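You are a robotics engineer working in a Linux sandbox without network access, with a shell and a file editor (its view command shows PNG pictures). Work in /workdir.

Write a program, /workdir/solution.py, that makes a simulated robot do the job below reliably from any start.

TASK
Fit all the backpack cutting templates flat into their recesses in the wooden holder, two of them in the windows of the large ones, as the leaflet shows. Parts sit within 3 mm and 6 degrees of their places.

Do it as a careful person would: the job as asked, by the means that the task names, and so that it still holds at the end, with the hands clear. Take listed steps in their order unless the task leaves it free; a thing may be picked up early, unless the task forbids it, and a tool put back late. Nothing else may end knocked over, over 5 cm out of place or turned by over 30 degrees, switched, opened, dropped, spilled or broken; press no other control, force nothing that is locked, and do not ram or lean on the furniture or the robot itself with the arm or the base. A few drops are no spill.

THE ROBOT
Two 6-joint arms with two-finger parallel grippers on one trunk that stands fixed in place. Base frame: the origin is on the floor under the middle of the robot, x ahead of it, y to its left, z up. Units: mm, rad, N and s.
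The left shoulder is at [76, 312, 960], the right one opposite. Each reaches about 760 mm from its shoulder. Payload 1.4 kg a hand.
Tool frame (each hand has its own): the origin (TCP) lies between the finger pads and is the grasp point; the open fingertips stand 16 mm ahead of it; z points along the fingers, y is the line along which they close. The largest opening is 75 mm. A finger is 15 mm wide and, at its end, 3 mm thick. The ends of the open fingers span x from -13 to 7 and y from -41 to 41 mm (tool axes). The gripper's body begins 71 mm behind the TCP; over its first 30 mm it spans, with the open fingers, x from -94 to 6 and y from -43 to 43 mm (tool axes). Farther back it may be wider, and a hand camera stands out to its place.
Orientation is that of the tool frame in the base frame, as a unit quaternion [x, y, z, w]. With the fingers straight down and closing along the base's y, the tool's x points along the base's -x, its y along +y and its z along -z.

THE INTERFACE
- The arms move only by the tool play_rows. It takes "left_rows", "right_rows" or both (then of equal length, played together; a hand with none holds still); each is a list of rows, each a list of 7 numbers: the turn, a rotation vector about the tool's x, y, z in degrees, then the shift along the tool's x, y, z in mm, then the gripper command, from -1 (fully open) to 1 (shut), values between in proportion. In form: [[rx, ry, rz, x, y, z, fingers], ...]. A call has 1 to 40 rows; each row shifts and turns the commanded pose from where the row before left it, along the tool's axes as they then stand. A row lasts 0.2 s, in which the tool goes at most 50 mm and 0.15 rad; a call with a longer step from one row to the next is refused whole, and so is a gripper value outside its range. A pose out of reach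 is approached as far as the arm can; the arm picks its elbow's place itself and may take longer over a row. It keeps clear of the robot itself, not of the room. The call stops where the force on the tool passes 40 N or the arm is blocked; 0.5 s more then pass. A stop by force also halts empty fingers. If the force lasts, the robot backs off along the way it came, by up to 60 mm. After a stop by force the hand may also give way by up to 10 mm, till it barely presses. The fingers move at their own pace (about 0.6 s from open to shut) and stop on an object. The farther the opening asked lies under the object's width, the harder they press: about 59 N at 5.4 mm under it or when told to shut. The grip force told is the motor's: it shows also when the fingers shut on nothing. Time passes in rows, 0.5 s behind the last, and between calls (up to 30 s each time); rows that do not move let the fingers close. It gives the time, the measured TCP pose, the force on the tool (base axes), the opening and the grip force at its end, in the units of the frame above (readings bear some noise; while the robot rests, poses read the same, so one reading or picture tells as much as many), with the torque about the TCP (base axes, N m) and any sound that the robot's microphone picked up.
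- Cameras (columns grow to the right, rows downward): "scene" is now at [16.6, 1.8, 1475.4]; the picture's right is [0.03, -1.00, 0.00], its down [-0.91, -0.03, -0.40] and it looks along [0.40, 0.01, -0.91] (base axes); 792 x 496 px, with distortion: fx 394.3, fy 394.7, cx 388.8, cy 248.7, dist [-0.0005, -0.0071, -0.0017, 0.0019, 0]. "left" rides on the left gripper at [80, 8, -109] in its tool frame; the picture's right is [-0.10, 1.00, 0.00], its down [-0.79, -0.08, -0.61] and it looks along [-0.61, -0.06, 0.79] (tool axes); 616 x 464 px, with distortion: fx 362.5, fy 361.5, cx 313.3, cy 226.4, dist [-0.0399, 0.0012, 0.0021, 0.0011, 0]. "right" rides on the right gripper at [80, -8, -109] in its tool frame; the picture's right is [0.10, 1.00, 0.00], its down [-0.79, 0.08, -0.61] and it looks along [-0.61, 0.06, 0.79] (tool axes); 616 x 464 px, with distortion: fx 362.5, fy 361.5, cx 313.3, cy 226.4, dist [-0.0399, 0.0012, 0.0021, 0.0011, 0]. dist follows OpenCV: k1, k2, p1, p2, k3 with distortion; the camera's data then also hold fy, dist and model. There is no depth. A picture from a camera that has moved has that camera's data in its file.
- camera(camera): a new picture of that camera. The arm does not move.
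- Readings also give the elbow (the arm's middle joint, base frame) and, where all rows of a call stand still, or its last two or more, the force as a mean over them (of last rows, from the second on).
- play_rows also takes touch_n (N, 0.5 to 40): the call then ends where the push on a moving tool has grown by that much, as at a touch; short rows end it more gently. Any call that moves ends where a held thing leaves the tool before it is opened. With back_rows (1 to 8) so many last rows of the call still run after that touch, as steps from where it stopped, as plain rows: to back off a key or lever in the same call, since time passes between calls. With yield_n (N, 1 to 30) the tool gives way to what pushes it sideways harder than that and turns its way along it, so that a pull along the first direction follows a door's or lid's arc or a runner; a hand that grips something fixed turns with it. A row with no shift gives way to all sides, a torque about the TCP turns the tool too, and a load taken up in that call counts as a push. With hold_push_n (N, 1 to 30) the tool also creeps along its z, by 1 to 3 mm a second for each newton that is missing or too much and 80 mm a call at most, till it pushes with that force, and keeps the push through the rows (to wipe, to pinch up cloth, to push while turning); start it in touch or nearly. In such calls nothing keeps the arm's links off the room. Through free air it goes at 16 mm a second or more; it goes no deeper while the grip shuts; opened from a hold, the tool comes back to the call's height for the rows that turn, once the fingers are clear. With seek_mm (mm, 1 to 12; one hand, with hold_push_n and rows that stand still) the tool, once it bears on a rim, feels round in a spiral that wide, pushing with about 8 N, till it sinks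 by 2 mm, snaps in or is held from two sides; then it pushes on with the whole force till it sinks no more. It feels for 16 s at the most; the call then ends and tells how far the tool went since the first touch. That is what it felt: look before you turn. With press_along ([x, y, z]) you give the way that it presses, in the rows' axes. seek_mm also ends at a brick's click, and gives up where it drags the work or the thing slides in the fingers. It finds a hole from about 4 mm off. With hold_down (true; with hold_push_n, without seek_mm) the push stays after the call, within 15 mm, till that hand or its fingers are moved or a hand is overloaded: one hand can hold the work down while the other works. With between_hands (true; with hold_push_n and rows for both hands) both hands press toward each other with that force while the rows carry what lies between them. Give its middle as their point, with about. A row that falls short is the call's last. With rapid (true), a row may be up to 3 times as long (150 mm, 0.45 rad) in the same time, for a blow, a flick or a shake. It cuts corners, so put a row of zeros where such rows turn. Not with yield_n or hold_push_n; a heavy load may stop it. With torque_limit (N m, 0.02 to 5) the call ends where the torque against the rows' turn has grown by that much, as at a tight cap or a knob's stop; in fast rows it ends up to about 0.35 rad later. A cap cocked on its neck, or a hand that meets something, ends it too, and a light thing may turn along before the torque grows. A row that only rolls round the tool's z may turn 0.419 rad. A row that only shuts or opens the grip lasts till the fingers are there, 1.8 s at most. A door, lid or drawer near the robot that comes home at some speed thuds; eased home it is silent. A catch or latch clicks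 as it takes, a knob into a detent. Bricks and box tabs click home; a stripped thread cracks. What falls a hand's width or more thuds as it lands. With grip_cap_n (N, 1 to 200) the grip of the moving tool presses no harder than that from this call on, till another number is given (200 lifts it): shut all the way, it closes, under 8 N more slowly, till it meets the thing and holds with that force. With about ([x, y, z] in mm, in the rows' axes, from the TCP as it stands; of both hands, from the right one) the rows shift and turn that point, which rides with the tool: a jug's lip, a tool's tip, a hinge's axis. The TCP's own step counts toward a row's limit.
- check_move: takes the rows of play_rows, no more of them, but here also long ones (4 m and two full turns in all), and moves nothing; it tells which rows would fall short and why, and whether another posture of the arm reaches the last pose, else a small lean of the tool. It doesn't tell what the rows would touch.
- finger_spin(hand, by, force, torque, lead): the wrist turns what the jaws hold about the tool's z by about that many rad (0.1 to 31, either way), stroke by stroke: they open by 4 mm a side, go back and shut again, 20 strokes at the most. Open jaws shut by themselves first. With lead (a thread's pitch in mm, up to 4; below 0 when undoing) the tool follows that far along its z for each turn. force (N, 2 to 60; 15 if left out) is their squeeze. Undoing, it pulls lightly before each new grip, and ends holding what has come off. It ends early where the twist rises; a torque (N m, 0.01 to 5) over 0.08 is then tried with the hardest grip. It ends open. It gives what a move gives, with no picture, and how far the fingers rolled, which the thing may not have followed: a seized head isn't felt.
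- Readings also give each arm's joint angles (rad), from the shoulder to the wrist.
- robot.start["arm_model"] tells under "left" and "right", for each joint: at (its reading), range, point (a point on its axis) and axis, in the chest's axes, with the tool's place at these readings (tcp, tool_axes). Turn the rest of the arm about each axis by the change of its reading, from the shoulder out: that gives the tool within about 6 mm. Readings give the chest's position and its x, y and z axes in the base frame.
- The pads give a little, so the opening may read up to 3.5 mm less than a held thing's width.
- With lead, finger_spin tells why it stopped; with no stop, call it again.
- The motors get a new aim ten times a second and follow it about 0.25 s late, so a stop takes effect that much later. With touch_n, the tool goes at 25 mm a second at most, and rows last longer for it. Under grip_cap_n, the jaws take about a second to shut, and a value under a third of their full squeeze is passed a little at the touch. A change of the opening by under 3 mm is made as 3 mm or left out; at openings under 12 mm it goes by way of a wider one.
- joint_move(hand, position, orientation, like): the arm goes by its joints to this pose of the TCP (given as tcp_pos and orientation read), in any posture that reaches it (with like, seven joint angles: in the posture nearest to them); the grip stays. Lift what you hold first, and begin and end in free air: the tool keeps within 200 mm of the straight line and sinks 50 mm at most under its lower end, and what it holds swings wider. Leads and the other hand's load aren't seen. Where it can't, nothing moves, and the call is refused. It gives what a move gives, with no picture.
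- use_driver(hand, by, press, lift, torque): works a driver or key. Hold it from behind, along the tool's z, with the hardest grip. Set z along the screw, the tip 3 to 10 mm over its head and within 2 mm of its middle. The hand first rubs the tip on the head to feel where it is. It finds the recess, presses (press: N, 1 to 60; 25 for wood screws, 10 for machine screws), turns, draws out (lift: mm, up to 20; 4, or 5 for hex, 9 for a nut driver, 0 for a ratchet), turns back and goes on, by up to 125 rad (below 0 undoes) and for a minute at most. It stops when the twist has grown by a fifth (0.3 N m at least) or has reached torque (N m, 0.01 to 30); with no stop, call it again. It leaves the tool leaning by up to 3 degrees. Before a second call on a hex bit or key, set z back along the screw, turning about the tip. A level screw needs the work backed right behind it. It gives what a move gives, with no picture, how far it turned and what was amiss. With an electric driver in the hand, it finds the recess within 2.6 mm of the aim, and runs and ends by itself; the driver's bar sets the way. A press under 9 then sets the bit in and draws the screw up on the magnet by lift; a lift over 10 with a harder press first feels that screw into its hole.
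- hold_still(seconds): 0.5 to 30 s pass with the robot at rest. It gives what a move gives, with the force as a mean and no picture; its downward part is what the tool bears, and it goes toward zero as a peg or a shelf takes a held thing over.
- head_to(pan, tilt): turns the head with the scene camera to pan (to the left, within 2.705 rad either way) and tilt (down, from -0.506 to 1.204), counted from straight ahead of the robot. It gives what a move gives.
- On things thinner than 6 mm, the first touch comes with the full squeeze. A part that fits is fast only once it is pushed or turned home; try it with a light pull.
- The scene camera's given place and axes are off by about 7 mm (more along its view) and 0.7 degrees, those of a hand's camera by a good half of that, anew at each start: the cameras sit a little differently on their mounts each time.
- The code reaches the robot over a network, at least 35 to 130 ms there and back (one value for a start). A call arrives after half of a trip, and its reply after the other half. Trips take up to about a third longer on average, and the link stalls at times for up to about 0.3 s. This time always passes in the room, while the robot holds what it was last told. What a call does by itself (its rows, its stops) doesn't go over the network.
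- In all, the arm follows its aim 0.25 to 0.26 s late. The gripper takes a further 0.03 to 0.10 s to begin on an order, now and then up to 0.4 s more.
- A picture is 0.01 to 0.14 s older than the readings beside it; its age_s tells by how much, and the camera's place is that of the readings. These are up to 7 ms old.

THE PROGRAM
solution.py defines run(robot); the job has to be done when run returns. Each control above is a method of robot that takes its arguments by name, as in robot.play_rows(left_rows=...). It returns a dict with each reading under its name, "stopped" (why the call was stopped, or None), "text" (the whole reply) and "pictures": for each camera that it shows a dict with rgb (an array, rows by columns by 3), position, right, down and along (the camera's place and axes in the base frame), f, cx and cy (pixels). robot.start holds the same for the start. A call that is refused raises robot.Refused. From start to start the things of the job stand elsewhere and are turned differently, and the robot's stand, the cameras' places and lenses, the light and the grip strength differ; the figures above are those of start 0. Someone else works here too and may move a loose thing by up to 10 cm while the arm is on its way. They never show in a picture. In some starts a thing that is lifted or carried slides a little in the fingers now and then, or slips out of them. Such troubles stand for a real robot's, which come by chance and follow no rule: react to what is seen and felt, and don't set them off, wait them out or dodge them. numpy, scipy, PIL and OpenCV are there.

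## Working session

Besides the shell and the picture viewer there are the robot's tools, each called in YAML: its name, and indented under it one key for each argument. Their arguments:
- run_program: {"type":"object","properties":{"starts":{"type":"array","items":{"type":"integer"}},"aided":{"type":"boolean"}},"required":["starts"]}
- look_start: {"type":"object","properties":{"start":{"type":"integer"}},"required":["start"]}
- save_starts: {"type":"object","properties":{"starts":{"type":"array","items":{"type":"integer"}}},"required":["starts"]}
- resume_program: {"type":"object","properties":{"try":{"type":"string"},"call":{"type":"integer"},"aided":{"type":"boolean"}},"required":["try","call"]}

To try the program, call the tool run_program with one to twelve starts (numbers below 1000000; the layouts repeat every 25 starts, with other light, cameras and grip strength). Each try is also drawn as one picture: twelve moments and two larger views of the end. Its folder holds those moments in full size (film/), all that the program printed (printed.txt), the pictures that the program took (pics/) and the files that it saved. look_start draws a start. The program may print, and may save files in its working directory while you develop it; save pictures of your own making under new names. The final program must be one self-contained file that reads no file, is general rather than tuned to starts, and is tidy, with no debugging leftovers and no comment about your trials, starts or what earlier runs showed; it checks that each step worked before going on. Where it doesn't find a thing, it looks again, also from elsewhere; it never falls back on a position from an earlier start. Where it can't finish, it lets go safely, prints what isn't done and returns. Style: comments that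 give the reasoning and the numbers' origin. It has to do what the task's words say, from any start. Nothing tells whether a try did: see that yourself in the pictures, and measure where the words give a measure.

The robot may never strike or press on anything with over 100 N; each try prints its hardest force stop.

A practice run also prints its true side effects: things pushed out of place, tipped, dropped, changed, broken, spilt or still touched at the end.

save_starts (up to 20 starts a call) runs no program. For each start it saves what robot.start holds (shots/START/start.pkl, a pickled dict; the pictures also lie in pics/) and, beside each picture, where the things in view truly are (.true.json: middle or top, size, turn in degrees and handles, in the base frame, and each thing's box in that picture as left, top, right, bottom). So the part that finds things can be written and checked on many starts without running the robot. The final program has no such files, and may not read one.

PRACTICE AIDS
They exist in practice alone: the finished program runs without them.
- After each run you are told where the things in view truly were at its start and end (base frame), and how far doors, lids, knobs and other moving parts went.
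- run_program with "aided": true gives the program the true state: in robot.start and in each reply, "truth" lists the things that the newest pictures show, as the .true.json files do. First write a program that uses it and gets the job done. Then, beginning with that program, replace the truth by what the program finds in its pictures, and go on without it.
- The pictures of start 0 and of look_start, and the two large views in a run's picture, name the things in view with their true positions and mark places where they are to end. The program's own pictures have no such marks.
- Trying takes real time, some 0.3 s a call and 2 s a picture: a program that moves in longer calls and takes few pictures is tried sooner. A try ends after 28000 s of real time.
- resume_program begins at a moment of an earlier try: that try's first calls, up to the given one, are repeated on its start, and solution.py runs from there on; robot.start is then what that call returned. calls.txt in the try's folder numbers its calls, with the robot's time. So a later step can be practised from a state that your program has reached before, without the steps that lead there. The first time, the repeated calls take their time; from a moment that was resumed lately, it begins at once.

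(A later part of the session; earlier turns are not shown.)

```bash
cd /workdir && ls && wc -l src/*.py && cat src/p1_math.py src/p2_shapes.py
```

```text
__pycache__
all_truth.txt
dev
keep_014.py
mk.sh
pics
runs
shots
solution.py
src
src_014
start0
v
  138 src/p1_math.py
  251 src/p2_shapes.py
  211 src/p3_vision.py
  105 src/p4_room.py
  198 src/p5_arm.py
  138 src/p6_find.py
  174 src/p7_plan.py
  480 src/p8_job.py
 1695 total
"""Fit the eleven backpack templates into the wooden holder, in the order of the leaflet.

Lengths are mm and angles rad. A pose is a 4x4 matrix; most helpers also take stacks of them.
"""
import cv2
import numpy as np
from scipy.spatial import ConvexHull
from scipy.spatial.transform import Rotation

DEG = np.pi / 180
RNG = np.random.default_rng(1)


# ---------------------------------------------------------------------------------------- poses

def rot(axis, angle):
    angle = np.asarray(angle, float)
    T = np.zeros(angle.shape + (4, 4))
    i, j = (axis + 1) % 3, (axis + 2) % 3
    T[..., axis, axis] = T[..., 3, 3] = 1
    T[..., i, i] = T[..., j, j] = np.cos(angle)
    T[..., j, i] = np.sin(angle)
    T[..., i, j] = -np.sin(angle)
    return T


def shift(*p):
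    p = np.asarray(p[0], float) if len(p) == 1 else np.stack(np.broadcast_arrays(*p), -1)
    T = np.zeros(p.shape[:-1] + (4, 4)) + np.eye(4)
    T[..., :3, 3] = p
    return T


def transposed(M):
    return np.swapaxes(M, -1, -2)


def inv(T):
    out = np.zeros_like(T)
    out[..., :3, :3] = transposed(T[..., :3, :3])
    out[..., :3, 3:] = -out[..., :3, :3] @ T[..., :3, 3:]
    out[..., 3, 3] = 1
    return out


def to_pose(v):
    """Shift and rotation vector (six numbers) as a pose."""
    v = np.asarray(v, float)
    T = shift(v[..., :3])
    T[..., :3, :3] = Rotation.from_rotvec(v[..., 3:].reshape(-1, 3)).as_matrix().reshape(v.shape[:-1] + (3, 3))
    return T


def to_six(T):
    turn = Rotation.from_matrix(T[..., :3, :3].reshape(-1, 3, 3)).as_rotvec().reshape(T.shape[:-2] + (3,))
    return np.concatenate([T[..., :3, 3], turn], -1)


def carry(T, points):
    return np.asarray(points, float) @ transposed(T[..., :3, :3]) + T[..., None, :3, 3]


def norm(v):
    return np.linalg.norm(v, axis=-1)


def unit(v):
    return v / (norm(v)[..., None] + 1e-9)


def at_height(xy, z):
    return np.concatenate([xy, np.zeros(xy.shape[:-1] + (1,)) + z], -1)


def heading(T):
    return np.arctan2(T[..., 1, 0] - T[..., 0, 1], T[..., 0, 0] + T[..., 1, 1])


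def lean(T):
    """Angle between a pose's z and the vertical."""
    return np.arccos(np.clip(T[..., 2, 2], -1, 1))


def spread(mm, degrees):
    """Standard deviations of a pose's six numbers; each argument is one value or three."""
    return np.r_[np.ones(3) * mm, np.ones(3) * degrees * DEG]


def grid(*axes):
    return np.stack(np.meshgrid(*axes, indexing="ij"), -1).reshape(-1, len(axes))


# ----------------------------------------------------------------------------------- kinematics
# Link lengths and joint ranges are those of robot.start["arm_model"]. The third reading of each
# arm is a fixed joint and is left out. The right arm (side -1) mirrors the left (side +1).

JOINT_LOW = np.array([-2.583, -1.536, 0.035, -1.536, 0.035, -2.059])
JOINT_HIGH = np.array([3.019, 2.059, 3.054, 1.536, 3.107, 2.059])
UPPER_ARM, FOREARM, WRIST_DROP = 264.0, np.array([245.0, 0.0, 60.0]), 74.0
WRIST_TO_TCP = np.array([-44.0, 0.0, -166.35])
STRAIGHT_ELBOW = np.arctan2(FOREARM[2], FOREARM[0])
DOWN = rot(1, np.pi)   # the tool with its fingers straight down and its camera on the robot's side


def shoulder(side):
    return np.array([60.0, 300.0 * side, 960.0])


def forward(side, q):
    quarter = np.pi / 2
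    return (shift(shoulder(side)) @ rot(2, -side * q[..., 0]) @ shift(20, 0, 0) @ rot(1, q[..., 1])
            @ shift(0, 0, UPPER_ARM) @ rot(1, q[..., 2] - quarter) @ shift(FOREARM)
            @ rot(1, q[..., 3] - quarter) @ shift(0, 0, -WRIST_DROP) @ rot(0, side * (q[..., 4] - quarter))
            @ rot(2, side * q[..., 5]) @ shift(WRIST_TO_TCP) @ rot(1, np.pi))


def backward(side, T):
    """Joint angles (elbow up) for tool poses. Out of reach, the elbow comes out straight."""
    flange = T @ rot(1, np.pi)
    wrist = flange[..., :3, 3] - flange[..., :3, :3] @ WRIST_TO_TCP - shoulder(side)
    azimuth = np.arctan2(wrist[..., 1], wrist[..., 0])
    R = rot(2, -azimuth) @ flange
    pitch = np.arctan2(R[..., 0, 2], R[..., 2, 2])
    swing = -np.arcsin(np.clip(R[..., 1, 2], -1, 1))
    roll = np.arctan2(R[..., 1, 0], R[..., 1, 1])
    out = norm(wrist[..., :2]) - 20 + WRIST_DROP * np.sin(pitch)
    up = wrist[..., 2] + WRIST_DROP * np.cos(pitch)
    fore = norm(FOREARM)
    bend = np.arccos(np.clip((out ** 2 + up ** 2 - UPPER_ARM ** 2 - fore ** 2) / (2 * UPPER_ARM * fore), -1, 1))
    lift = np.arctan2(out, up) - np.arctan2(fore * np.sin(bend), UPPER_ARM + fore * np.cos(bend))
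    elbow = bend + STRAIGHT_ELBOW
    return np.stack([-side * azimuth, lift, elbow, pitch + np.pi - lift - elbow,
                     side * swing + np.pi / 2, side * roll], -1)


def slack(q):
    """How far in rad joint angles are from any limit. Within 0.25 rad of straight, the elbow adds no reach."""
    return np.minimum(np.minimum(q - JOINT_LOW, JOINT_HIGH - q).min(-1), (q[..., 2] - STRAIGHT_ELBOW - 0.25) / 2)

# --------------------------------------------------------------------------------------- shapes
# All sizes were measured in close pictures of the set. An outline is a list of corners
# (x, y, radius), counter-clockwise. The holder's frame has its origin in the middle of its top
# face, x along its length and y toward the row of tall recesses.

PLATE, KNOB_TOP, KNOB_RADIUS = 6.0, 24.0, 6.0   # the recesses are as deep as a plate is thick
GAP = 0.72                                      # between a template and the wall of its recess
STITCH_INSET = 3.0
HOLDER_SIZE, HOLDER_HEIGHT = np.array([352.0, 176.0]), 18.0
BOARD_SIZE, BOARD_HEIGHT = np.array([800.0, 220.0]), 18.0        # the cutting board under the holder
LEAFLET_SIZE, LEAFLET_LEAN = np.array([420.0, 297.0]), 27 * DEG  # it stands behind the board, leaning back

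# What a point of a model looks like across its edge.
FALLING, ANY_STEP, LIGHT_LINE, DARK_LINE = range(4)
WHITE, BLACK = "white", "black"


class Outline:
    """A convex polygon with rounded corners."""

    def __init__(self, corners, grow=0.0):
        corners = np.array(corners, float)
        self.along = unit(np.roll(corners[:, :2], -1, 0) - corners[:, :2])
        self.out = np.c_[self.along[:, 1], -self.along[:, 0]]
        before = np.roll(self.out, 1, 0)
        mitre = (before + self.out) / (1 + (before * self.out).sum(1))[:, None]
        self.radius = np.maximum(corners[:, 2] + grow, 0.01)
        self.centre = corners[:, :2] + (grow - self.radius)[:, None] * mitre
        fine, normal = self.sample(1.5)
        self.normals, first = np.unique(normal.round(3), axis=0, return_index=True)
        self.limits = (fine[first] * self.normals).sum(1)

    def sample(self, step):
        """Evenly spaced points on the outline and their outward normals."""
        angle = np.unwrap(np.arctan2(*np.r_[self.out[-1:], self.out].T[::-1]))
        ends = np.c_[angle[:-1], angle[1:]]
        sides = ((np.roll(self.centre, -1, 0) - self.centre) * self.along).sum(1)
        run = np.r_[0, np.cumsum(np.c_[self.radius * np.diff(angle), np.maximum(sides, 1e-6)].ravel())]
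        count = max(8, round(run[-1] / step))
        s = (np.arange(count) + 0.5) * run[-1] / count
        piece = np.searchsorted(run, s) - 1
        i, straight = piece // 2, piece % 2
        a = np.interp(s, run, np.r_[ends.ravel(), angle[-1]])
        normal = np.c_[np.cos(a), np.sin(a)]
        slide = straight * (s - run[piece])
        return self.centre[i] + self.radius[i, None] * normal + slide[:, None] * self.along[i], normal

    def outside(self, xy):
        """Distance from the outline, below zero inside it."""
        return (xy @ self.normals.T - self.limits).max(-1)


def rectangle(size, radius):
    return Outline([(x * size[0] / 2, y * size[1] / 2, radius) for x, y in ((-1, -1), (1, -1), (1, 1), (-1, 1))])


def moved(corners, dx, dy):
    return [(x + dx, y + dy, r) for x, y, r in corners]


def mirrored(corners):
    return [(-x, y, r) for x, y, r in corners[::-1]]


def tangents(normal):
    return at_height(np.stack([-normal[..., 1], normal[..., 0]], -1), 0)


def joined(count, pieces):
    """Stack pieces (points, directions, kind, weights) of an edge model for `count` poses."""
    sizes = [p[0].shape[-2] for p in pieces]
    points, directions = (np.concatenate([np.broadcast_to(p[k], (count, n, 3)) for p, n in zip(pieces, sizes)], 1)
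                          for k in (0, 1))
    weights = np.concatenate([np.broadcast_to(p[3], (count, n)) for p, n in zip(pieces, sizes)], 1)
    return points, directions, np.repeat([p[2] for p in pieces], sizes), weights.astype(float)


class Template:
    """One template. Its frame lies on its underside, with z along the knob."""

    def __init__(self, name, colour, corners, knob, slot, window=None, turns=1, stitch=LIGHT_LINE, host=None):
        self.name, self.colour, self.turns, self.stitch_kind, self.host = name, colour, turns, stitch, host
        self.corners = moved(corners, -knob[0], -knob[1])
        self.outline = Outline(self.corners)
        self.stitch = Outline(self.corners, -STITCH_INSET)
        self.window = window and Outline(moved(window, -knob[0], -knob[1]), GAP)
        self.seat = shift(slot[0] + knob[0], slot[1] + knob[1], -PLATE)
        self.recess = Outline(moved(corners, *slot), GAP)
        xy = grid(*[np.arange(-80, 80, 3.0) + 1.5] * 2)
        self.face = xy[self.covers(xy)]
        self.middle = np.r_[self.face.mean(0), PLATE / 2]
        xy = grid(*[np.arange(-80, 80, np.sqrt(len(self.face) / 10))] * 2)
        xy = xy[self.covers(xy, -0.3)]
        self.inner = at_height(xy, 1 + (PLATE - 2) * (np.arange(len(xy)) % 2)[:, None])
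        self.rim = self.outline.sample(3)[0]
        self.size = norm(self.rim - self.middle[:2]).max()
        ring = KNOB_RADIUS * rot(2, np.arange(12) * np.pi / 6)[:, :2, 0]
        self.plate_points = np.r_[at_height(self.rim, 0), at_height(self.rim, PLATE)]
        self.knob_points = np.concatenate([at_height(ring, z) for z in (PLATE, 12, 18, KNOB_TOP)])
        self.points = np.r_[self.plate_points, self.knob_points]
        self.hull = ConvexHull(self.points)
        self.samples, self.grasps = {}, None
        self.pose = None      # where it was last seen or put, in the world; None while it is lost
        self.hints = []       # places where it may be, each as (merit, point)
        self.failures = []    # tool poses with which it could not be taken or seated
        self.seated = False

    def place(self, pose):
        return carry(pose, self.middle[None])[0]

    def covers(self, xy, margin=0.0):
        inside = self.outline.outside(xy) < margin
        return inside & (self.window.outside(xy) > -margin) if self.window else inside

    def attitudes(self, count):
        """Random ways to lie other than flat: leaning on an edge, or toppled onto a face of the hull."""
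        a, b, c = np.moveaxis(self.points[self.hull.simplices], 1, 0)
        normals = self.hull.equations[:, :3]
        area = norm(np.cross(b - a, c - a)) * (normals[:, 2] > -0.9)
        toppled = normals[RNG.choice(len(area), count // 2, p=area / area.sum())]
        tilt = np.r_[np.arccos(-toppled[:, 2]), RNG.uniform(8, 65, count // 2) * DEG]
        toward = np.r_[np.arctan2(toppled[:, 1], toppled[:, 0]), RNG.uniform(0, 2 * np.pi, count // 2)]
        return RNG.permutation(rot(2, RNG.uniform(0, 2 * np.pi, len(tilt))) @ rot(1, tilt) @ rot(2, -toward))

    def edges(self, eye, step, upper=1.0, lower=1.0):
        """The edges that show from each of the points `eye`, given in the template's frame.

        `upper` and `lower` weigh the plate's two rims against the stitching and the knob.
        """
        if step not in self.samples:
            spacing = step * np.sqrt(self.size / 30)
            rims = [self.outline.sample(spacing)]
            if self.window:
                xy, normal = self.window.sample(spacing)
                rims.append((xy, -normal))
            ring = rot(2, np.linspace(0, 2 * np.pi, max(8, round(38 / step)), endpoint=False))[:, :2, 0]
            self.samples[step] = [np.concatenate(a) for a in zip(*rims)], self.stitch.sample(spacing), ring
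        (rim, out), (seam, seam_out), ring = self.samples[step]
        height = eye[:, 2:]
        facing = ((eye[:, None, :2] - rim) * out).sum(-1) > 0
        above, below = height > PLATE, height < 0
        across = tangents(unit(eye[:, None, :2]))[..., :2] * KNOB_RADIUS
        levels = np.arange(PLATE + 4, KNOB_TOP - 1, step)[:, None]
        flanks = np.concatenate([at_height(s * across + 0 * levels, levels) for s in (1, -1)], 1)
        # An edge against the background always shows; one between two faces only in some light.
        points, directions, kinds, weights = joined(len(eye), [
            (at_height(rim, PLATE), tangents(out), ANY_STEP, upper * np.where(above & facing, 0.3, above | facing)),
            (at_height(rim, 0), tangents(out), ANY_STEP, lower * np.where(below & facing, 0.3, below | facing)),
            (at_height(seam, PLATE), tangents(seam_out), self.stitch_kind, unit(eye)[:, 2:] > 0.25),
            (at_height(ring * KNOB_RADIUS, KNOB_TOP - 0.2), tangents(ring), ANY_STEP,
             0.6 * ((height > KNOB_TOP) | (eye[:, :2] @ ring.T > 0))),
            (flanks, np.array([0, 0, 1.0]), ANY_STEP, 0.6 * (np.abs(unit(eye)[:, 2:]) < 0.9))])
        sight = unit(eye[:, None] - points)
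        on_knob = points[..., 2] > PLATE + 1
        nearest = -(points[..., :2] * sight[..., :2]).sum(-1) / (norm(sight[..., :2]) ** 2 + 1e-6)
        nearest = np.clip(nearest, 0, (KNOB_TOP + 1 - points[..., 2]) / np.maximum(sight[..., 2], 1e-3))
        passing = points + nearest[..., None] * sight
        behind_knob = ~on_knob & (norm(passing[..., :2]) < KNOB_RADIUS + 1) & (passing[..., 2] > PLATE - 1)
        weights[behind_knob] = 0
        if (height < PLATE).any():
            down = (PLATE / 2 - points[..., 2]) / np.minimum(sight[..., 2], -1e-3)
            crossing = (points + down[..., None] * sight)[on_knob][:, :2]
            weights[on_knob] *= ~self.covers(crossing, 1.5)
        return points, directions, kinds, weights

    def top_edges(self, eye, step):
        """What shows of a template that is sunk in its recess."""
        return self.edges(eye, step, lower=0)

    def marks(self, eye, step):
        """Stitching and knob, which tell a template from an empty recess of its shape."""
        return self.edges(eye, step, upper=0, lower=0)


def make_templates():
    """The set, in the order of the leaflet. A colour is a hue in degrees and a strength, see CHROMA."""
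    gusset = [(-18, -45, 3), (18, -45, 3), (18, 45, 3), (-18, 24.5, 8)]
    strap = [(-11, -50, 3), (2, -50, 3), (11, 34, 3), (-11, 50, 3)]
    patch = [(0, -19, 3.5), (19, 0, 3.5), (0, 19, 3.5), (-19, 0, 3.5)]
    pocket = [(-25, -20, 3), (25, -20, 3), (25, 20, 15), (-25, 20, 15)]
    front = Template("front panel", (173, 0.3), [(-39, -52, 10), (39, -52, 10), (31, 52, 20), (-31, 52, 20)],
                     (0, 26), (48, 26), window=moved(pocket, 0, -19))
    back = Template("back panel", (-114, 0.27), [(-39, -52, 3), (39, -52, 3), (39, 52, 26), (-39, 52, 26)],
                    (0, -20), (-48, 26), window=moved(patch, 0, 22))
    return [
        front, back,
        Template("lash patch", WHITE, patch, (0, 0), (-48, 48), turns=4, stitch=DARK_LINE, host=back),
        Template("front pocket", (83, 0.65), pocket, (0, 0), (48, 7), stitch=DARK_LINE, host=front),
        Template("left gusset", (65, 0.7), gusset, (0, -6), (-115, 26)),
        Template("right gusset", (-38, 0.22), mirrored(gusset), (0, -6), (115, 26)),
        Template("left strap", (36, 0.62), strap, (-1, 10), (-154, 26)),
        Template("right strap", (-153, 0.5), mirrored(strap), (1, 10), (154, 26)),
        Template("handle", BLACK, [(-26, -11, 2), (26, -11, 2), (36, 0, 2), (26, 11, 2), (-26, 11, 2),
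                                          (-36, 0, 2)], (0, 0), (110, -58), turns=2),
        Template("side pocket", (3, 0.22), [(-17, -17, 8), (17, -17, 8), (22, 17, 2), (-22, 17, 2)],
                 (0, 0), (-105, -58), stitch=DARK_LINE),
        Template("bag floor", (54, 0.3), [(-39, -19, 14), (39, -19, 14), (39, 19, 3), (-39, 19, 3)],
                 (0, 0), (0, -58))]


class Holder:
    """The holder's edges, and points on its light top and in its dark recesses."""

    def __init__(self, templates):
        self.outline, self.templates = rectangle(HOLDER_SIZE, 6), templates
        self.cut = [t for t in templates if not t.host]
        xy = grid(np.arange(-173, 174, 7.2), np.arange(-84, 85, 7.0))
        distance = np.min([t.recess.outside(xy) for t in self.cut], 0)
        clear = np.abs(distance) > 1.5
        self.face, self.shade = at_height(xy[clear], 0), np.sign(distance[clear])
        self.pose = None

    def edges(self, eye, step):
        xy, out = self.outline.sample(step)
        facing = ((eye[:, None, :2] - xy) * out).sum(-1) > 0
        pieces = [(at_height(xy, 0), tangents(out), ANY_STEP, np.where(facing, 0.3, 0.7))]
        for t in self.cut:
            xy, out = t.recess.sample(step)
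            wall_hidden = ((eye[:, None, :2] - xy) * out).sum(-1) > 0
            pieces.append((at_height(xy, 0), tangents(out), FALLING, np.where(wall_hidden, 1.0, 0.5)))
        return joined(len(eye), pieces)


def sheet_edges(size):
    """The outline of a light rectangle on a darker ground."""
    xy, out = rectangle(size, 1).sample(8)
    return lambda eye, step: joined(len(eye), [(at_height(xy, 0), tangents(-out), FALLING, 1)])


# One finger in the tool frame, with y counted from its pad. The first list follows its outline
# as the hand camera sees it; the others are hulls of its lower and upper half.
FINGER_OUTLINE = np.array([(7.2, 22.15, -46.3), (7.0, 7.45, -10.5), (7.1, 2.53, 16.8), (6.4, 0.07, 16.2),
                           (-3.8, 0.1, 16.3), (-16.4, 0, 1.5), (-41.5, 1.6, -26.5)])
FINGER_WAIST = [(x, y, -10.5) for x in (7, -28) for y in (0, 7.5)]
FINGER_HULLS = [np.array(FINGER_WAIST + [(x, y, 16.5) for x in (7, -4.2) for y in (0, 2.6)]),
                np.array(FINGER_WAIST + [(7, 22.5, -46), (7, 25.5, -56), (7, 25, -66), (7, 0, -66), (-56, 0, -36),
                                         (-94, 0, -53), (-94, 25, -60)])]


def both_fingers(points, opening):
    return [(points + [0, opening / 2, 0]) * [1, side, 1] for side in (1, -1)]


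def finger_edges(opening):
    pieces = []
    for line in both_fingers(FINGER_OUTLINE, opening):
        for a, b, count in zip(line, line[1:], (24, 14, 2, 5, 10, 14)):
            pieces.append((np.linspace(a, b, count + 2)[1:-1], unit(b - a), ANY_STEP, 1))
    return lambda eye, step: joined(len(eye), pieces)
```

```bash
cd /workdir && cat src/p8_job.py
```

```text
# --------------------------------------------------------------------------------------- the job

GRIP_FORCE = 25    # holds a knob firmly, yet lets a plate right itself when it is pressed home
HOLDER_SEEN = 0.45  # the share of the holder's edges that must be met; chance meets about a quarter


def level(T):
    return shift(T[:3, 3]) @ rot(2, heading(T))


def apart(t, a, b):
    """The farthest that a point of the template lies from its twin in another pose."""
    return norm(carry(a, t.points) - carry(b, t.points)).max()


def nearest_twin(t, pose, to):
    """Of the poses that look alike, because the outline is symmetric, the one nearest to another."""
    return min((pose @ rot(2, 2 * np.pi * k / t.turns) for k in range(t.turns)), key=lambda T: apart(t, T, to))


class Job:
    def __init__(self, robot):
        self.robot = robot
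        self.templates = make_templates()
        self.holder = Holder(self.templates)
        self.arms = [Arm(robot, "left", 1), Arm(robot, "right", -1)]
        self.board = self.leaflet = self.busy = None

    def room(self, without=None):
        loose = [t for t in self.templates if t is not without and not any(arm.held is t for arm in self.arms)]
        return Room(self.holder, self.board, self.leaflet, loose)

    def use(self, arm):
        """Only one arm is over the table at a time; None parks both."""
        if self.busy and self.busy is not arm:
            self.busy.travel(self.room(), self.busy.parking)
        self.busy = arm

    # ---- the holder, which is the reference for everything else

    def move_holder(self, pose):
        for t in self.templates:
            if t.seated:
                t.pose = pose @ inv(self.holder.pose) @ t.pose
        self.holder.pose = pose

    def overview(self):
        """Find the holder with the scene camera, and the first time also the board and the leaflet."""
        self.use(None)
        x, y, z, turn = grid(np.arange(320, 720, 18.0), np.arange(-320, 321, 18.0), (745, 785, 825),
                             np.arange(0, 360, 12) * DEG).T
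        for pan, tilt in ((0, 1.0), (0.3, 0.85), (-0.3, 0.85)):
            self.robot.head_to(pan=pan, tilt=tilt)
            view = View(self.robot.camera(camera="scene")["pictures"]["scene"], thinnest=1)
            guesses = search_holder(view, self.holder, inv(view.pose) @ shift(x, y, z) @ rot(2, turn),
                                    to_six(scatter(1000, [15, 15, 25], [0, 0, 8])))
            T, score = view.best_fit(guesses[:6], self.holder.edges, firm(spread([20, 20, 15], [0.7, 0.7, 10])), step=3)
            log("overview", score, sixd(view.pose @ T))
            if score > HOLDER_SEEN:
                break
        else:
            raise Trouble("the holder is not in sight")
        self.move_holder(level(view.pose @ T))
        if self.board is None:
            view.pose = self.holder.pose @ inv(T)
            view.hide(carry(T, at_height(self.holder.outline.sample(10)[0], 0)), 4)
            under = self.holder.pose @ shift(0, 0, -HOLDER_HEIGHT)
            board, score = view.refit(sheet_edges(BOARD_SIZE), under, under @ scatter(600, [50, 30, 0.5], [0.1, 0.1, 6]), 600)
            self.board = level(board)
            upright = shift(0, 0, -BOARD_HEIGHT) @ rot(0, np.pi / 2 - LEAFLET_LEAN) @ shift(0, LEAFLET_SIZE[1] / 2, 0)
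            foot = self.board @ shift(0, BOARD_SIZE[1] / 2 + 25, 0)
            leaflet, share = view.refit(sheet_edges(LEAFLET_SIZE), foot @ upright,
                                        foot @ scatter(600, [80, 15, 1], [0.5, 0.1, 2]) @ upright, 600)
            self.leaflet = level(leaflet @ inv(upright))
            log("board", score, sixd(inv(self.holder.pose) @ self.board), "leaflet", share, sixd(inv(self.board) @ self.leaflet))

    def fit_holder(self, arm, view, doubt):
        """The holder's pose in a hand's picture, or None. `doubt` are random moves that it may have made."""
        expected = self.holder.pose
        possible = view.pose @ inv(arm.possible_cameras(len(doubt))) @ expected @ doubt
        pose, score = view.refit(self.holder.edges, expected, possible, 12, step=3)
        if score < HOLDER_SEEN + 0.1:
            errors = to_six(inv(expected) @ possible)
            guesses = search_holder(view, self.holder, inv(view.pose) @ possible, errors)
            T, wider = view.best_fit(guesses, self.holder.edges, np.linalg.inv(np.cov(errors.T)),
                                     inv(view.pose) @ expected, step=3)
            log("  wide holder", score, wider)
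            pose, score = max((pose, score), (view.pose @ T, wider), key=lambda found: found[1])
        log("  holder", round(score, 2), sixd(inv(expected) @ pose))
        return pose if score > HOLDER_SEEN else None

    def register(self, arm, view):
        """Correct a picture's place by the holder in it; if the holder has been moved, follow it."""
        unmasked = view.free.copy()
        for t in self.templates:
            if t.seated:
                view.hide(carry(inv(view.pose) @ t.pose, t.knob_points))
        pose = self.fit_holder(arm, view, scatter(4000, [3, 3, 1], [0.1, 0.1, 0.7]))
        view.free = unmasked
        if pose is None:
            before = self.holder.pose
            self.overview()
            raise Trouble(f"the holder was sought anew, {norm((self.holder.pose - before)[:3, 3]):.0f} mm from its place")
        if norm((pose - self.holder.pose)[:2, 3]) > 7 or abs(heading(inv(pose) @ self.holder.pose)) > 2 * DEG:
            self.move_holder(shift(*pose[:2, 3], self.holder.pose[2, 3]) @ rot(2, heading(pose)))
        view.pose = self.holder.pose @ inv(pose) @ view.pose

    def calibrate(self, arm):
        """Look at the holder from postures as unlike as possible, beginning high above it."""
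        nominal, mounts = arm.mount, []
        arm.forget()
        postures = [(60, 0, 15, 190), (110, -70, 10, 150), (90, 70, 10, 150), (0, 0, 45, 150), (150, 0, -5, 130),
                    (120, -30, 20, 190), (60, 30, 30, 190)]
        for along, swing, tilt, distance in postures:
            spot = self.holder.pose[:3, 3] + [-10, arm.side * along, 0]
            view = self.look_at(spot, swing, tilt, distance, arm)
            mount, score = find_mount(View(view.picture), nominal, arm.opening)
            log("  mount", score, sixd(inv(nominal) @ mount))
            if score > 0.4:
                mounts.append(to_six(inv(nominal) @ mount))
                arm.mount = nominal @ to_pose(np.median(mounts, 0))
            pose = self.fit_holder(arm, view, scatter(6000, 0.5, 0.1))
            if pose is not None:
                arm.learn(self.holder.pose @ inv(pose) @ view.pose)
            if len(arm.sightings) >= 5:
                break
        log("calibrated", arm.name, arm.errors[:6] / DEG, arm.errors[6:9])
        if len(arm.sightings) < 3:
            raise Trouble(f"the {arm.name} hand's camera does not find the holder")

    # ---- looking for templates

    def look_at(self, spot, swing=0, tilt=0, distance=140, arm=None):
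        """A picture of a spot, with the hand swung and tilted by about so many degrees."""
        arm = arm or self.arms[int(spot[1] < 0)]
        self.use(arm)
        room = self.room()
        yaw, pitch, extra = grid(np.arange(-90, 91, 10) * DEG, np.arange(-15, 66, 5) * DEG, (0, 50, 100, 200)).T
        azimuth = np.arctan2(*(spot - shoulder(arm.side))[1::-1])
        tools = shift(spot) @ rot(2, azimuth + yaw) @ rot(1, -pitch) @ DOWN @ shift(10, 0, -distance - extra)
        joints, margin = arm.joints_for(tools)
        cost = np.abs(yaw / DEG - swing) + 2 * np.abs(pitch / DEG - tilt) + extra
        cost[(margin < 0.08) | (np.minimum(*room.clearance(tools, WIDE_OPEN)) < 40)] = np.inf
        if not np.isfinite(cost.min()):
            raise Trouble("a place is out of the cameras' reach")
        arm.aperture = WIDE_OPEN
        arm.travel(room, joints[cost.argmin()])
        return arm.hide_hand(arm.look())

    def study(self, t, spot):
        """Look at a spot from several sides, till two pictures agree on how the template lies there."""
        t.hints = [hint for hint in t.hints if norm(hint[1] - spot) > 30]
        finders, poses = [], []
        # For each picture: its side, the agreement that is enough, and the least that is worth going on.
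        for swing, tilt, enough, least in ((0, 0, 1, -1), (60, 20, LIKELY + 0.1, 0.12), (-60, 20, LIKELY, 0.12),
                                           (0, 35, LIKELY - 0.02, 1)):
            finders.append(Finder(self.look_at(spot, swing, tilt, 115), self.room(t), spot))
            pose, merit = finders[-1].search(t, 70)
            log("  study", t.name, round(merit, 2), pose is not None and (sixd(pose)[:3], round(lean(pose) / DEG)))
            if merit > SURE and lean(pose) < 3 * DEG:
                t.pose = pose
                return
            if merit > FAINT:
                poses.append(pose)
            if len(finders) > 1:
                if not poses:
                    return
                checks = [sorted((f.check(t, pose) for f in finders), key=lambda fit: -fit[1]) for pose in poses]
                (first, best), (second, agreement) = max(checks, key=lambda fits: fits[0][1] + 2 * fits[1][1])[:2]
                log("  agree", round(best, 2), round(agreement, 2), round(lean(first) / DEG), round(lean(second) / DEG))
                if agreement > enough:
                    t.pose = first @ to_pose(to_six(inv(first) @ second) / 2)
                    return
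                if agreement < least and best < LIKELY + 0.05:
                    return

    def spots(self, columns, rows):
        """Places on the ground, given in the board's frame."""
        room = self.room()
        spots = carry(self.board, at_height(grid(columns, rows), 0))
        return [at_height(spot[:2], room.height(spot)) for spot in spots if room.may_lie(spot)]

    def scan(self, spot, templates, lowest=0):
        """Seek templates in one picture of a spot. What isn't beyond doubt is noted as a hint."""
        finder = Finder(self.look_at(spot), self.room(), spot)
        for t in templates:
            pose, merit = finder.search(t, 160, lowest)
            log("  scan", t.name, round(merit, 2), round(lean(pose) / DEG), pose[:3, 3].round()) if merit > FAINT else 0
            if merit > SURE and lean(pose) < 3 * DEG:
                t.pose = pose
            elif merit > FAINT:
                t.hints = sorted(t.hints + [(merit, t.place(pose))], key=lambda hint: -hint[0])

    def survey(self):
        """Take stock, so that the arms know what is in their way: go round the board, then follow the hints."""
        for side in (1, -1):
            for x, y in ((90, -135), (275, -110), (275, 0), (275, 110), (410, 110), (410, 0), (410, -110)):
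                lost = [t for t in self.templates if t.pose is None]
                for spot in self.spots([x * side], [y]) if lost else []:
                    self.scan(spot, lost, lowest=1)
        for t in self.templates:
            if t.pose is None and t.hints:
                self.study(t, t.hints[0][1])

    def find(self, t):
        """Follow the best hints; when only weak ones are left, go over the table first, nearest places first."""
        centre = t.hints[0][1] if t.hints else self.holder.pose[:3, 3]
        sweep = sorted(self.spots(np.arange(-490, 491, 140), (-130, -20, 90, 200)), key=lambda s: norm(s - centre))
        studied = []
        while t.pose is None:
            least = min(FAINT + 0.05 * len(studied), LIKELY + 0.1) if sweep else FAINT
            fresh = [spot for merit, spot in t.hints if merit > least and all(norm(spot - old) > 30 for old in studied)]
            if fresh and len(studied) < 12:
                studied.append(fresh[0])
                self.study(t, fresh[0])
            elif sweep:
                self.scan(sweep.pop(0), [t])
            else:
                raise Missing("it is nowhere to be seen")

    def lose(self, t, spot, why):
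        t.pose, t.seated, t.hints = None, False, [(1, spot)]
        raise Trouble(why)

    # ---- taking a template

    def look_again(self, arm, t):
        """From just over the template, see whether it still lies as thought."""
        spot = t.place(t.pose)
        finder = Finder(arm.hide_hand(arm.look()), self.room(t), spot)
        pose, merit = finder.check(t, t.pose)
        other, better = finder.search(t, 150) if merit < SURE + 0.1 else (None, 0)
        log("  again", round(merit, 2), sixd(inv(t.pose) @ pose), round(better, 2),
            other is not None and sixd(inv(t.pose) @ nearest_twin(t, other, pose)))
        if better > max(merit + 0.1, FAINT):
            if better < SURE and apart(t, nearest_twin(t, other, pose), pose) > 10:
                self.lose(t, t.place(other), "it lies otherwise than thought")
            pose = nearest_twin(t, other, pose)
        elif merit < FAINT:
            self.lose(t, spot, "it is no longer there")
        t.pose = pose

    def see_load(self, arm, view, sunk=False):
        """Measure how the held template sits in the fingers, and mask it in the picture."""
        t, tool = arm.held, view.pose @ inv(arm.mount)
        edges = t.top_edges if sunk else t.edges
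        if arm.opening < arm.width - 4:
            raise Trouble("it slipped out of the fingers")
        pads, fits = shift(0, 0, 9), []
        for size in (1, 5):   # The pads fix three ways of moving; in the others it may also have slid.
            slid = pads @ scatter(200, [1.2 * size, 0.5, 1.2 * size], [0.5, 1.2 * size, 0.5]) @ inv(pads)
            spun = scatter(200, 0, [0, 0, 2.5 * size])
            fits.append(view.refit(edges, tool @ arm.in_hand, tool @ slid @ arm.in_hand @ spun, 16 if size == 1 else 200))
        pose, score = fits[int(fits[1][1] > fits[0][1] + 0.08)]
        log("  held", [round(f[1], 2) for f in fits], sixd(inv(tool @ arm.in_hand) @ pose), arm.opening)
        arm.in_hand = inv(tool) @ pose
        view.hide(carry(inv(arm.mount) @ arm.in_hand, t.points))
        return score

    def pick(self, t):
        planner = Planner(self.arms, self.room(t), t, self.holder.pose @ t.seat)
        arm, grasp, width = planner.pick() or self.lose(t, t.place(t.pose), "no grasp reaches it")
        log("pick", t.name, arm.name, round(planner.debug, 1), "pitch", round(np.arctan2(-grasp[2, 0], -grasp[2, 2]) / DEG), width, round(lean(t.pose) / DEG))
        self.use(arm)
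        planned, arm.aperture = t.pose, width + SPARE + 8
        t.failures.append(planned @ grasp)
        arm.travel(self.room(), arm.joints_for(planned @ grasp @ shift(0, 0, -APPROACH))[0])
        self.look_again(arm, t)
        if apart(t, planned, t.pose) > 14:
            t.failures.pop()
            return
        arm.aperture = width + SPARE
        arm.glide(t.pose @ grasp @ shift(0, 0, -APPROACH / 2))
        arm.settle(t.pose @ grasp, 2)
        # Closing centres the thing and squares it to the pads; the rest of the miss stays.
        miss = to_six(inv(arm.tool) @ t.pose @ grasp)
        arm.grip(0, grip_cap_n=GRIP_FORCE)
        if arm.opening > width + 1:   # the gripper is sometimes late
            arm.play([arm.aim] * 4)
        log("  grip", miss / K6, arm.opening)
        if abs(arm.opening - width + 0.5) > 3.5:
            self.let_go(arm, width)
            raise Trouble("the fingers missed it")
        arm.held, arm.width, arm.in_hand = t, width, to_pose(miss * [1, 0, 1, 0, 1, 0]) @ inv(grasp)
        taken = arm.tool
        arm.glide(shift(0, 0, LIFT) @ taken)
        if self.see_load(arm, arm.hide_hand(arm.look())) < 0.25:
            arm.glide(taken)
            self.let_go(arm, width)
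            self.lose(t, taken[:3, 3], "it does not sit in the fingers as planned")
        t.failures.pop()

    def let_go(self, arm, width):
        """Ease off, open, and draw the fingers back along their length."""
        arm.play(arm.between(arm.aim, arm.joints, 8))
        arm.held = None
        arm.grip(max(width, arm.opening) + SPARE)
        if arm.opening < arm.aperture - SPARE / 2:
            arm.play([arm.aim] * 4)
        arm.glide(arm.tool @ shift(0, 0, -APPROACH))

    # ---- putting it down

    def observe(self, arm, t, turn, sunk):
        """From one picture: the camera's place, the held template's pose and its seat's, true to each other."""
        view = arm.hide_hand(arm.look())
        self.see_load(arm, view, sunk)
        self.register(arm, view)
        return view.pose[:3, 3], view.pose @ inv(arm.mount) @ arm.in_hand, self.seat_in(view, t) @ turn

    def seat_in(self, view, t):
        """A template's seat. A window shifts with the play of the panel that it is cut in."""
        if not t.host:
            return self.holder.pose @ t.seat
        home = self.holder.pose @ t.host.seat
        pose, score = view.refit(t.host.top_edges, home, home @ scatter(100, [0.6, 0.6, 0.1], [0.05, 0.05, 0.5]), 8)
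        log("  host", round(score, 2), sixd(inv(home) @ pose))
        return pose @ inv(t.host.seat) @ t.seat

    def insert(self, arm, t, turn):
        """Lower the template into its recess. Whether it went in.

        The arm repeats to about 0.7 mm, which is also the gap. So if the template lands on the rim,
        it is lifted and lowered again, and each time half of the miss is taken for a bias.
        """
        seat = self.holder.pose @ t.seat @ turn
        arm.travel(self.room(), arm.joints_for(shift(0, 0, LIFT) @ seat @ inv(arm.in_hand))[0])
        eye, pose, seat = self.observe(arm, t, turn, False)
        log("  over", sixd(inv(seat) @ pose))
        bias = np.zeros(3)
        for _ in range(7):
            on_rim = seat @ shift(-bias[0], -bias[1], PLATE) @ rot(2, -bias[2])
            arm.lower(arm.tool @ arm.in_hand @ inv(pose) @ on_rim @ inv(arm.in_hand), 2 * PLATE)
            eye, pose, seat = self.observe(arm, t, turn, True)
            miss = inv(seat) @ pose
            height = carry(miss, at_height(t.rim, 0))[:, 2].max()
            log("  down", sixd(miss), "out", round(self.stands_out(eye, t, pose, seat), 1), round(height, 1))
            if height < PLATE - 2:
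                return True
            bias += 0.5 * np.clip([*miss[:2, 3], heading(miss)], -spread(3, 3)[[0, 1, 5]], spread(3, 3)[[0, 1, 5]])
            # A picture tells distances poorly, but the template is now known to bear on the rim.
            sight = pose[:3, 3] - eye
            touching = shift(sight / sight[2] * np.clip(PLATE + 0.3 - height, -1.5, 1.5)) @ pose
            arm.in_hand, pose = arm.in_hand @ inv(pose) @ touching, touching
        return False

    def stands_out(self, eye, t, pose, seat):
        """By how many mm the template's rim, as seen from the camera, lies outside its recess.

        A picture tells heights poorly, but a plate that is not sunk is seen shifted against the recess.
        """
        eye = carry(inv(seat), eye[None])
        rim = carry(inv(seat) @ pose, at_height(t.rim, PLATE))
        outside = [t.outline.outside((eye + (rim - eye) * (z - eye[:, 2:]) / (rim - eye)[:, 2:])[:, :2]).max()
                   for z in PLATE + np.array([-0.7, 0, 0.7])]
        return max(min(outside) - GAP, rim[:, 2].mean() - PLATE - 3.5)

    def inspect(self, view, t):
        """Whether the template lies flush in its recess; notes where it is if it doesn't."""
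        seat = nearest_twin(t, self.seat_in(view, t), t.pose)
        sunk, score = view.refit(t.top_edges, seat, seat @ scatter(200, [0.8, 0.8, 0.5], [0.5, 0.5, 1.5]), 12)
        free, better = view.refit(t.top_edges, seat, seat @ shift(0, 0, 3) @ scatter(200, 4, 5), 200)
        pose = free if better > score + 0.06 else sunk
        marks = view.score((inv(view.pose) @ pose)[None], t.marks, 1.5)[0][0]
        out = self.stands_out(view.pose[:3, 3], t, pose, seat)
        log("  inspect", t.name, round(score, 2), round(better, 2), "marks", round(marks, 2), sixd(inv(seat) @ sunk), sixd(inv(seat) @ free), round(out, 2))
        t.seated = out < 0.8 and marks > 0.12
        t.pose = seat if t.seated else pose
        return t.seated

    def set_down(self, arm, release, rest):
        log("set down", sixd(inv(self.board) @ rest), round(lean(release) / DEG))
        arm.travel(self.room(), arm.joints_for(shift(0, 0, LIFT) @ release @ inv(arm.in_hand))[0])
        self.see_load(arm, arm.hide_hand(arm.look()))
        # Going 2 mm too low makes sure of the touch; the soft arm then presses with a few newtons.
        arm.glide(shift(0, 0, 12) @ release @ inv(arm.in_hand))
        arm.glide(shift(0, 0, -2) @ release @ inv(arm.in_hand), 5)
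        arm.held.pose = rest
        self.let_go(arm, arm.width)

    def put(self, arm):
        t = arm.held
        turn, stopover = Planner(self.arms, self.room(), t, self.holder.pose @ t.seat).put(arm)
        if stopover:
            self.set_down(arm, *stopover)
            return
        if not self.insert(arm, t, turn):
            t.failures.append(arm.tool)
        t.pose = arm.tool @ arm.in_hand
        self.let_go(arm, arm.width)
        view = arm.hide_hand(arm.look())
        self.register(arm, view)
        if not self.inspect(view, t):
            raise Trouble("it does not lie flat in its recess")

    # ---- the whole

    def back_off(self):
        """After a trouble: note what has left the fingers, and get the hand into free air."""
        arm = self.busy
        if arm:
            if arm.held and arm.opening < arm.width - 4:
                arm.held.pose, arm.held.hints = None, [(1, at_height(arm.tool[:2, 3], self.board[2, 3]))]
                arm.held = None
            if np.minimum(*self.room().clearance(arm.tool, arm.opening)) < 20:
                if not arm.held:
                    arm.grip(max(arm.aperture, 2 * KNOB_RADIUS + SPARE))
                arm.play(arm.between(arm.aim, arm.joints + [0, -0.07, 0, 0.04, 0, 0], 8))

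    def attempt(self, what, step, *arguments):
        """Do a step. If it goes wrong, say so, back off and return the trouble."""
        try:
            step(*arguments)
        except (Trouble, self.robot.Refused) as trouble:
            print(f"{what}: {trouble}")
            if step != self.back_off:
                self.attempt("backing off", self.back_off)
            return trouble
        return None

    def advance(self, t):
        if self.busy and self.busy.held:
            self.put(self.busy)
        elif t.pose is None:
            self.find(t)
        else:
            self.pick(t)

    def fit(self, t):
        """Find, take and put the template till it is seated. A toppled one may need seven of these steps."""
        for _ in range(20):
            if t.seated or isinstance(self.attempt(t.name, self.advance, t), Missing):
                break
        if self.busy and self.busy.held:
            self.attempt("putting back", self.set_down, self.busy, self.busy.held.pose, self.busy.held.pose)

    def check(self, t):
        """Look at a seated template once more, from a side from which it was not put in."""
        spot = t.place(t.pose)
        arm = self.arms[int(spot[1] < 0)]
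        for swing in (50, -50):
            view = self.look_at(spot, swing * arm.side, 15, 110, arm)
            self.register(arm, view)
            if self.inspect(view, t):
                break

    def prepare(self):
        for arm in self.arms:
            arm.jump(arm.parking)
        self.overview()
        before = self.holder.pose
        for arm in self.arms:
            self.calibrate(arm)
        self.overview()
        if norm((self.holder.pose - before)[:3, 3]) > 8 or abs(heading(inv(before) @ self.holder.pose)) > 2 * DEG:
            raise Trouble("the holder has moved meanwhile")

    def run(self):
        if all(self.attempt("calibrating", self.prepare) for _ in range(3)):
            return
        self.attempt("taking stock", self.survey)
        for _ in range(3):
            for t in self.templates:
                if not t.seated and (not t.host or t.host.seated):
                    self.fit(t)
            for t in self.templates:
                if t.seated:
                    self.attempt(t.name, self.check, t)
            if all(t.seated for t in self.templates):
                break


def run(robot):
    job = Job(robot)
    job.run()
    job.attempt("parking", job.use, None)
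    left = [t.name for t in job.templates if not t.seated]
    print("Not in place: " + ", ".join(left) if left else "All templates are in place.")
```

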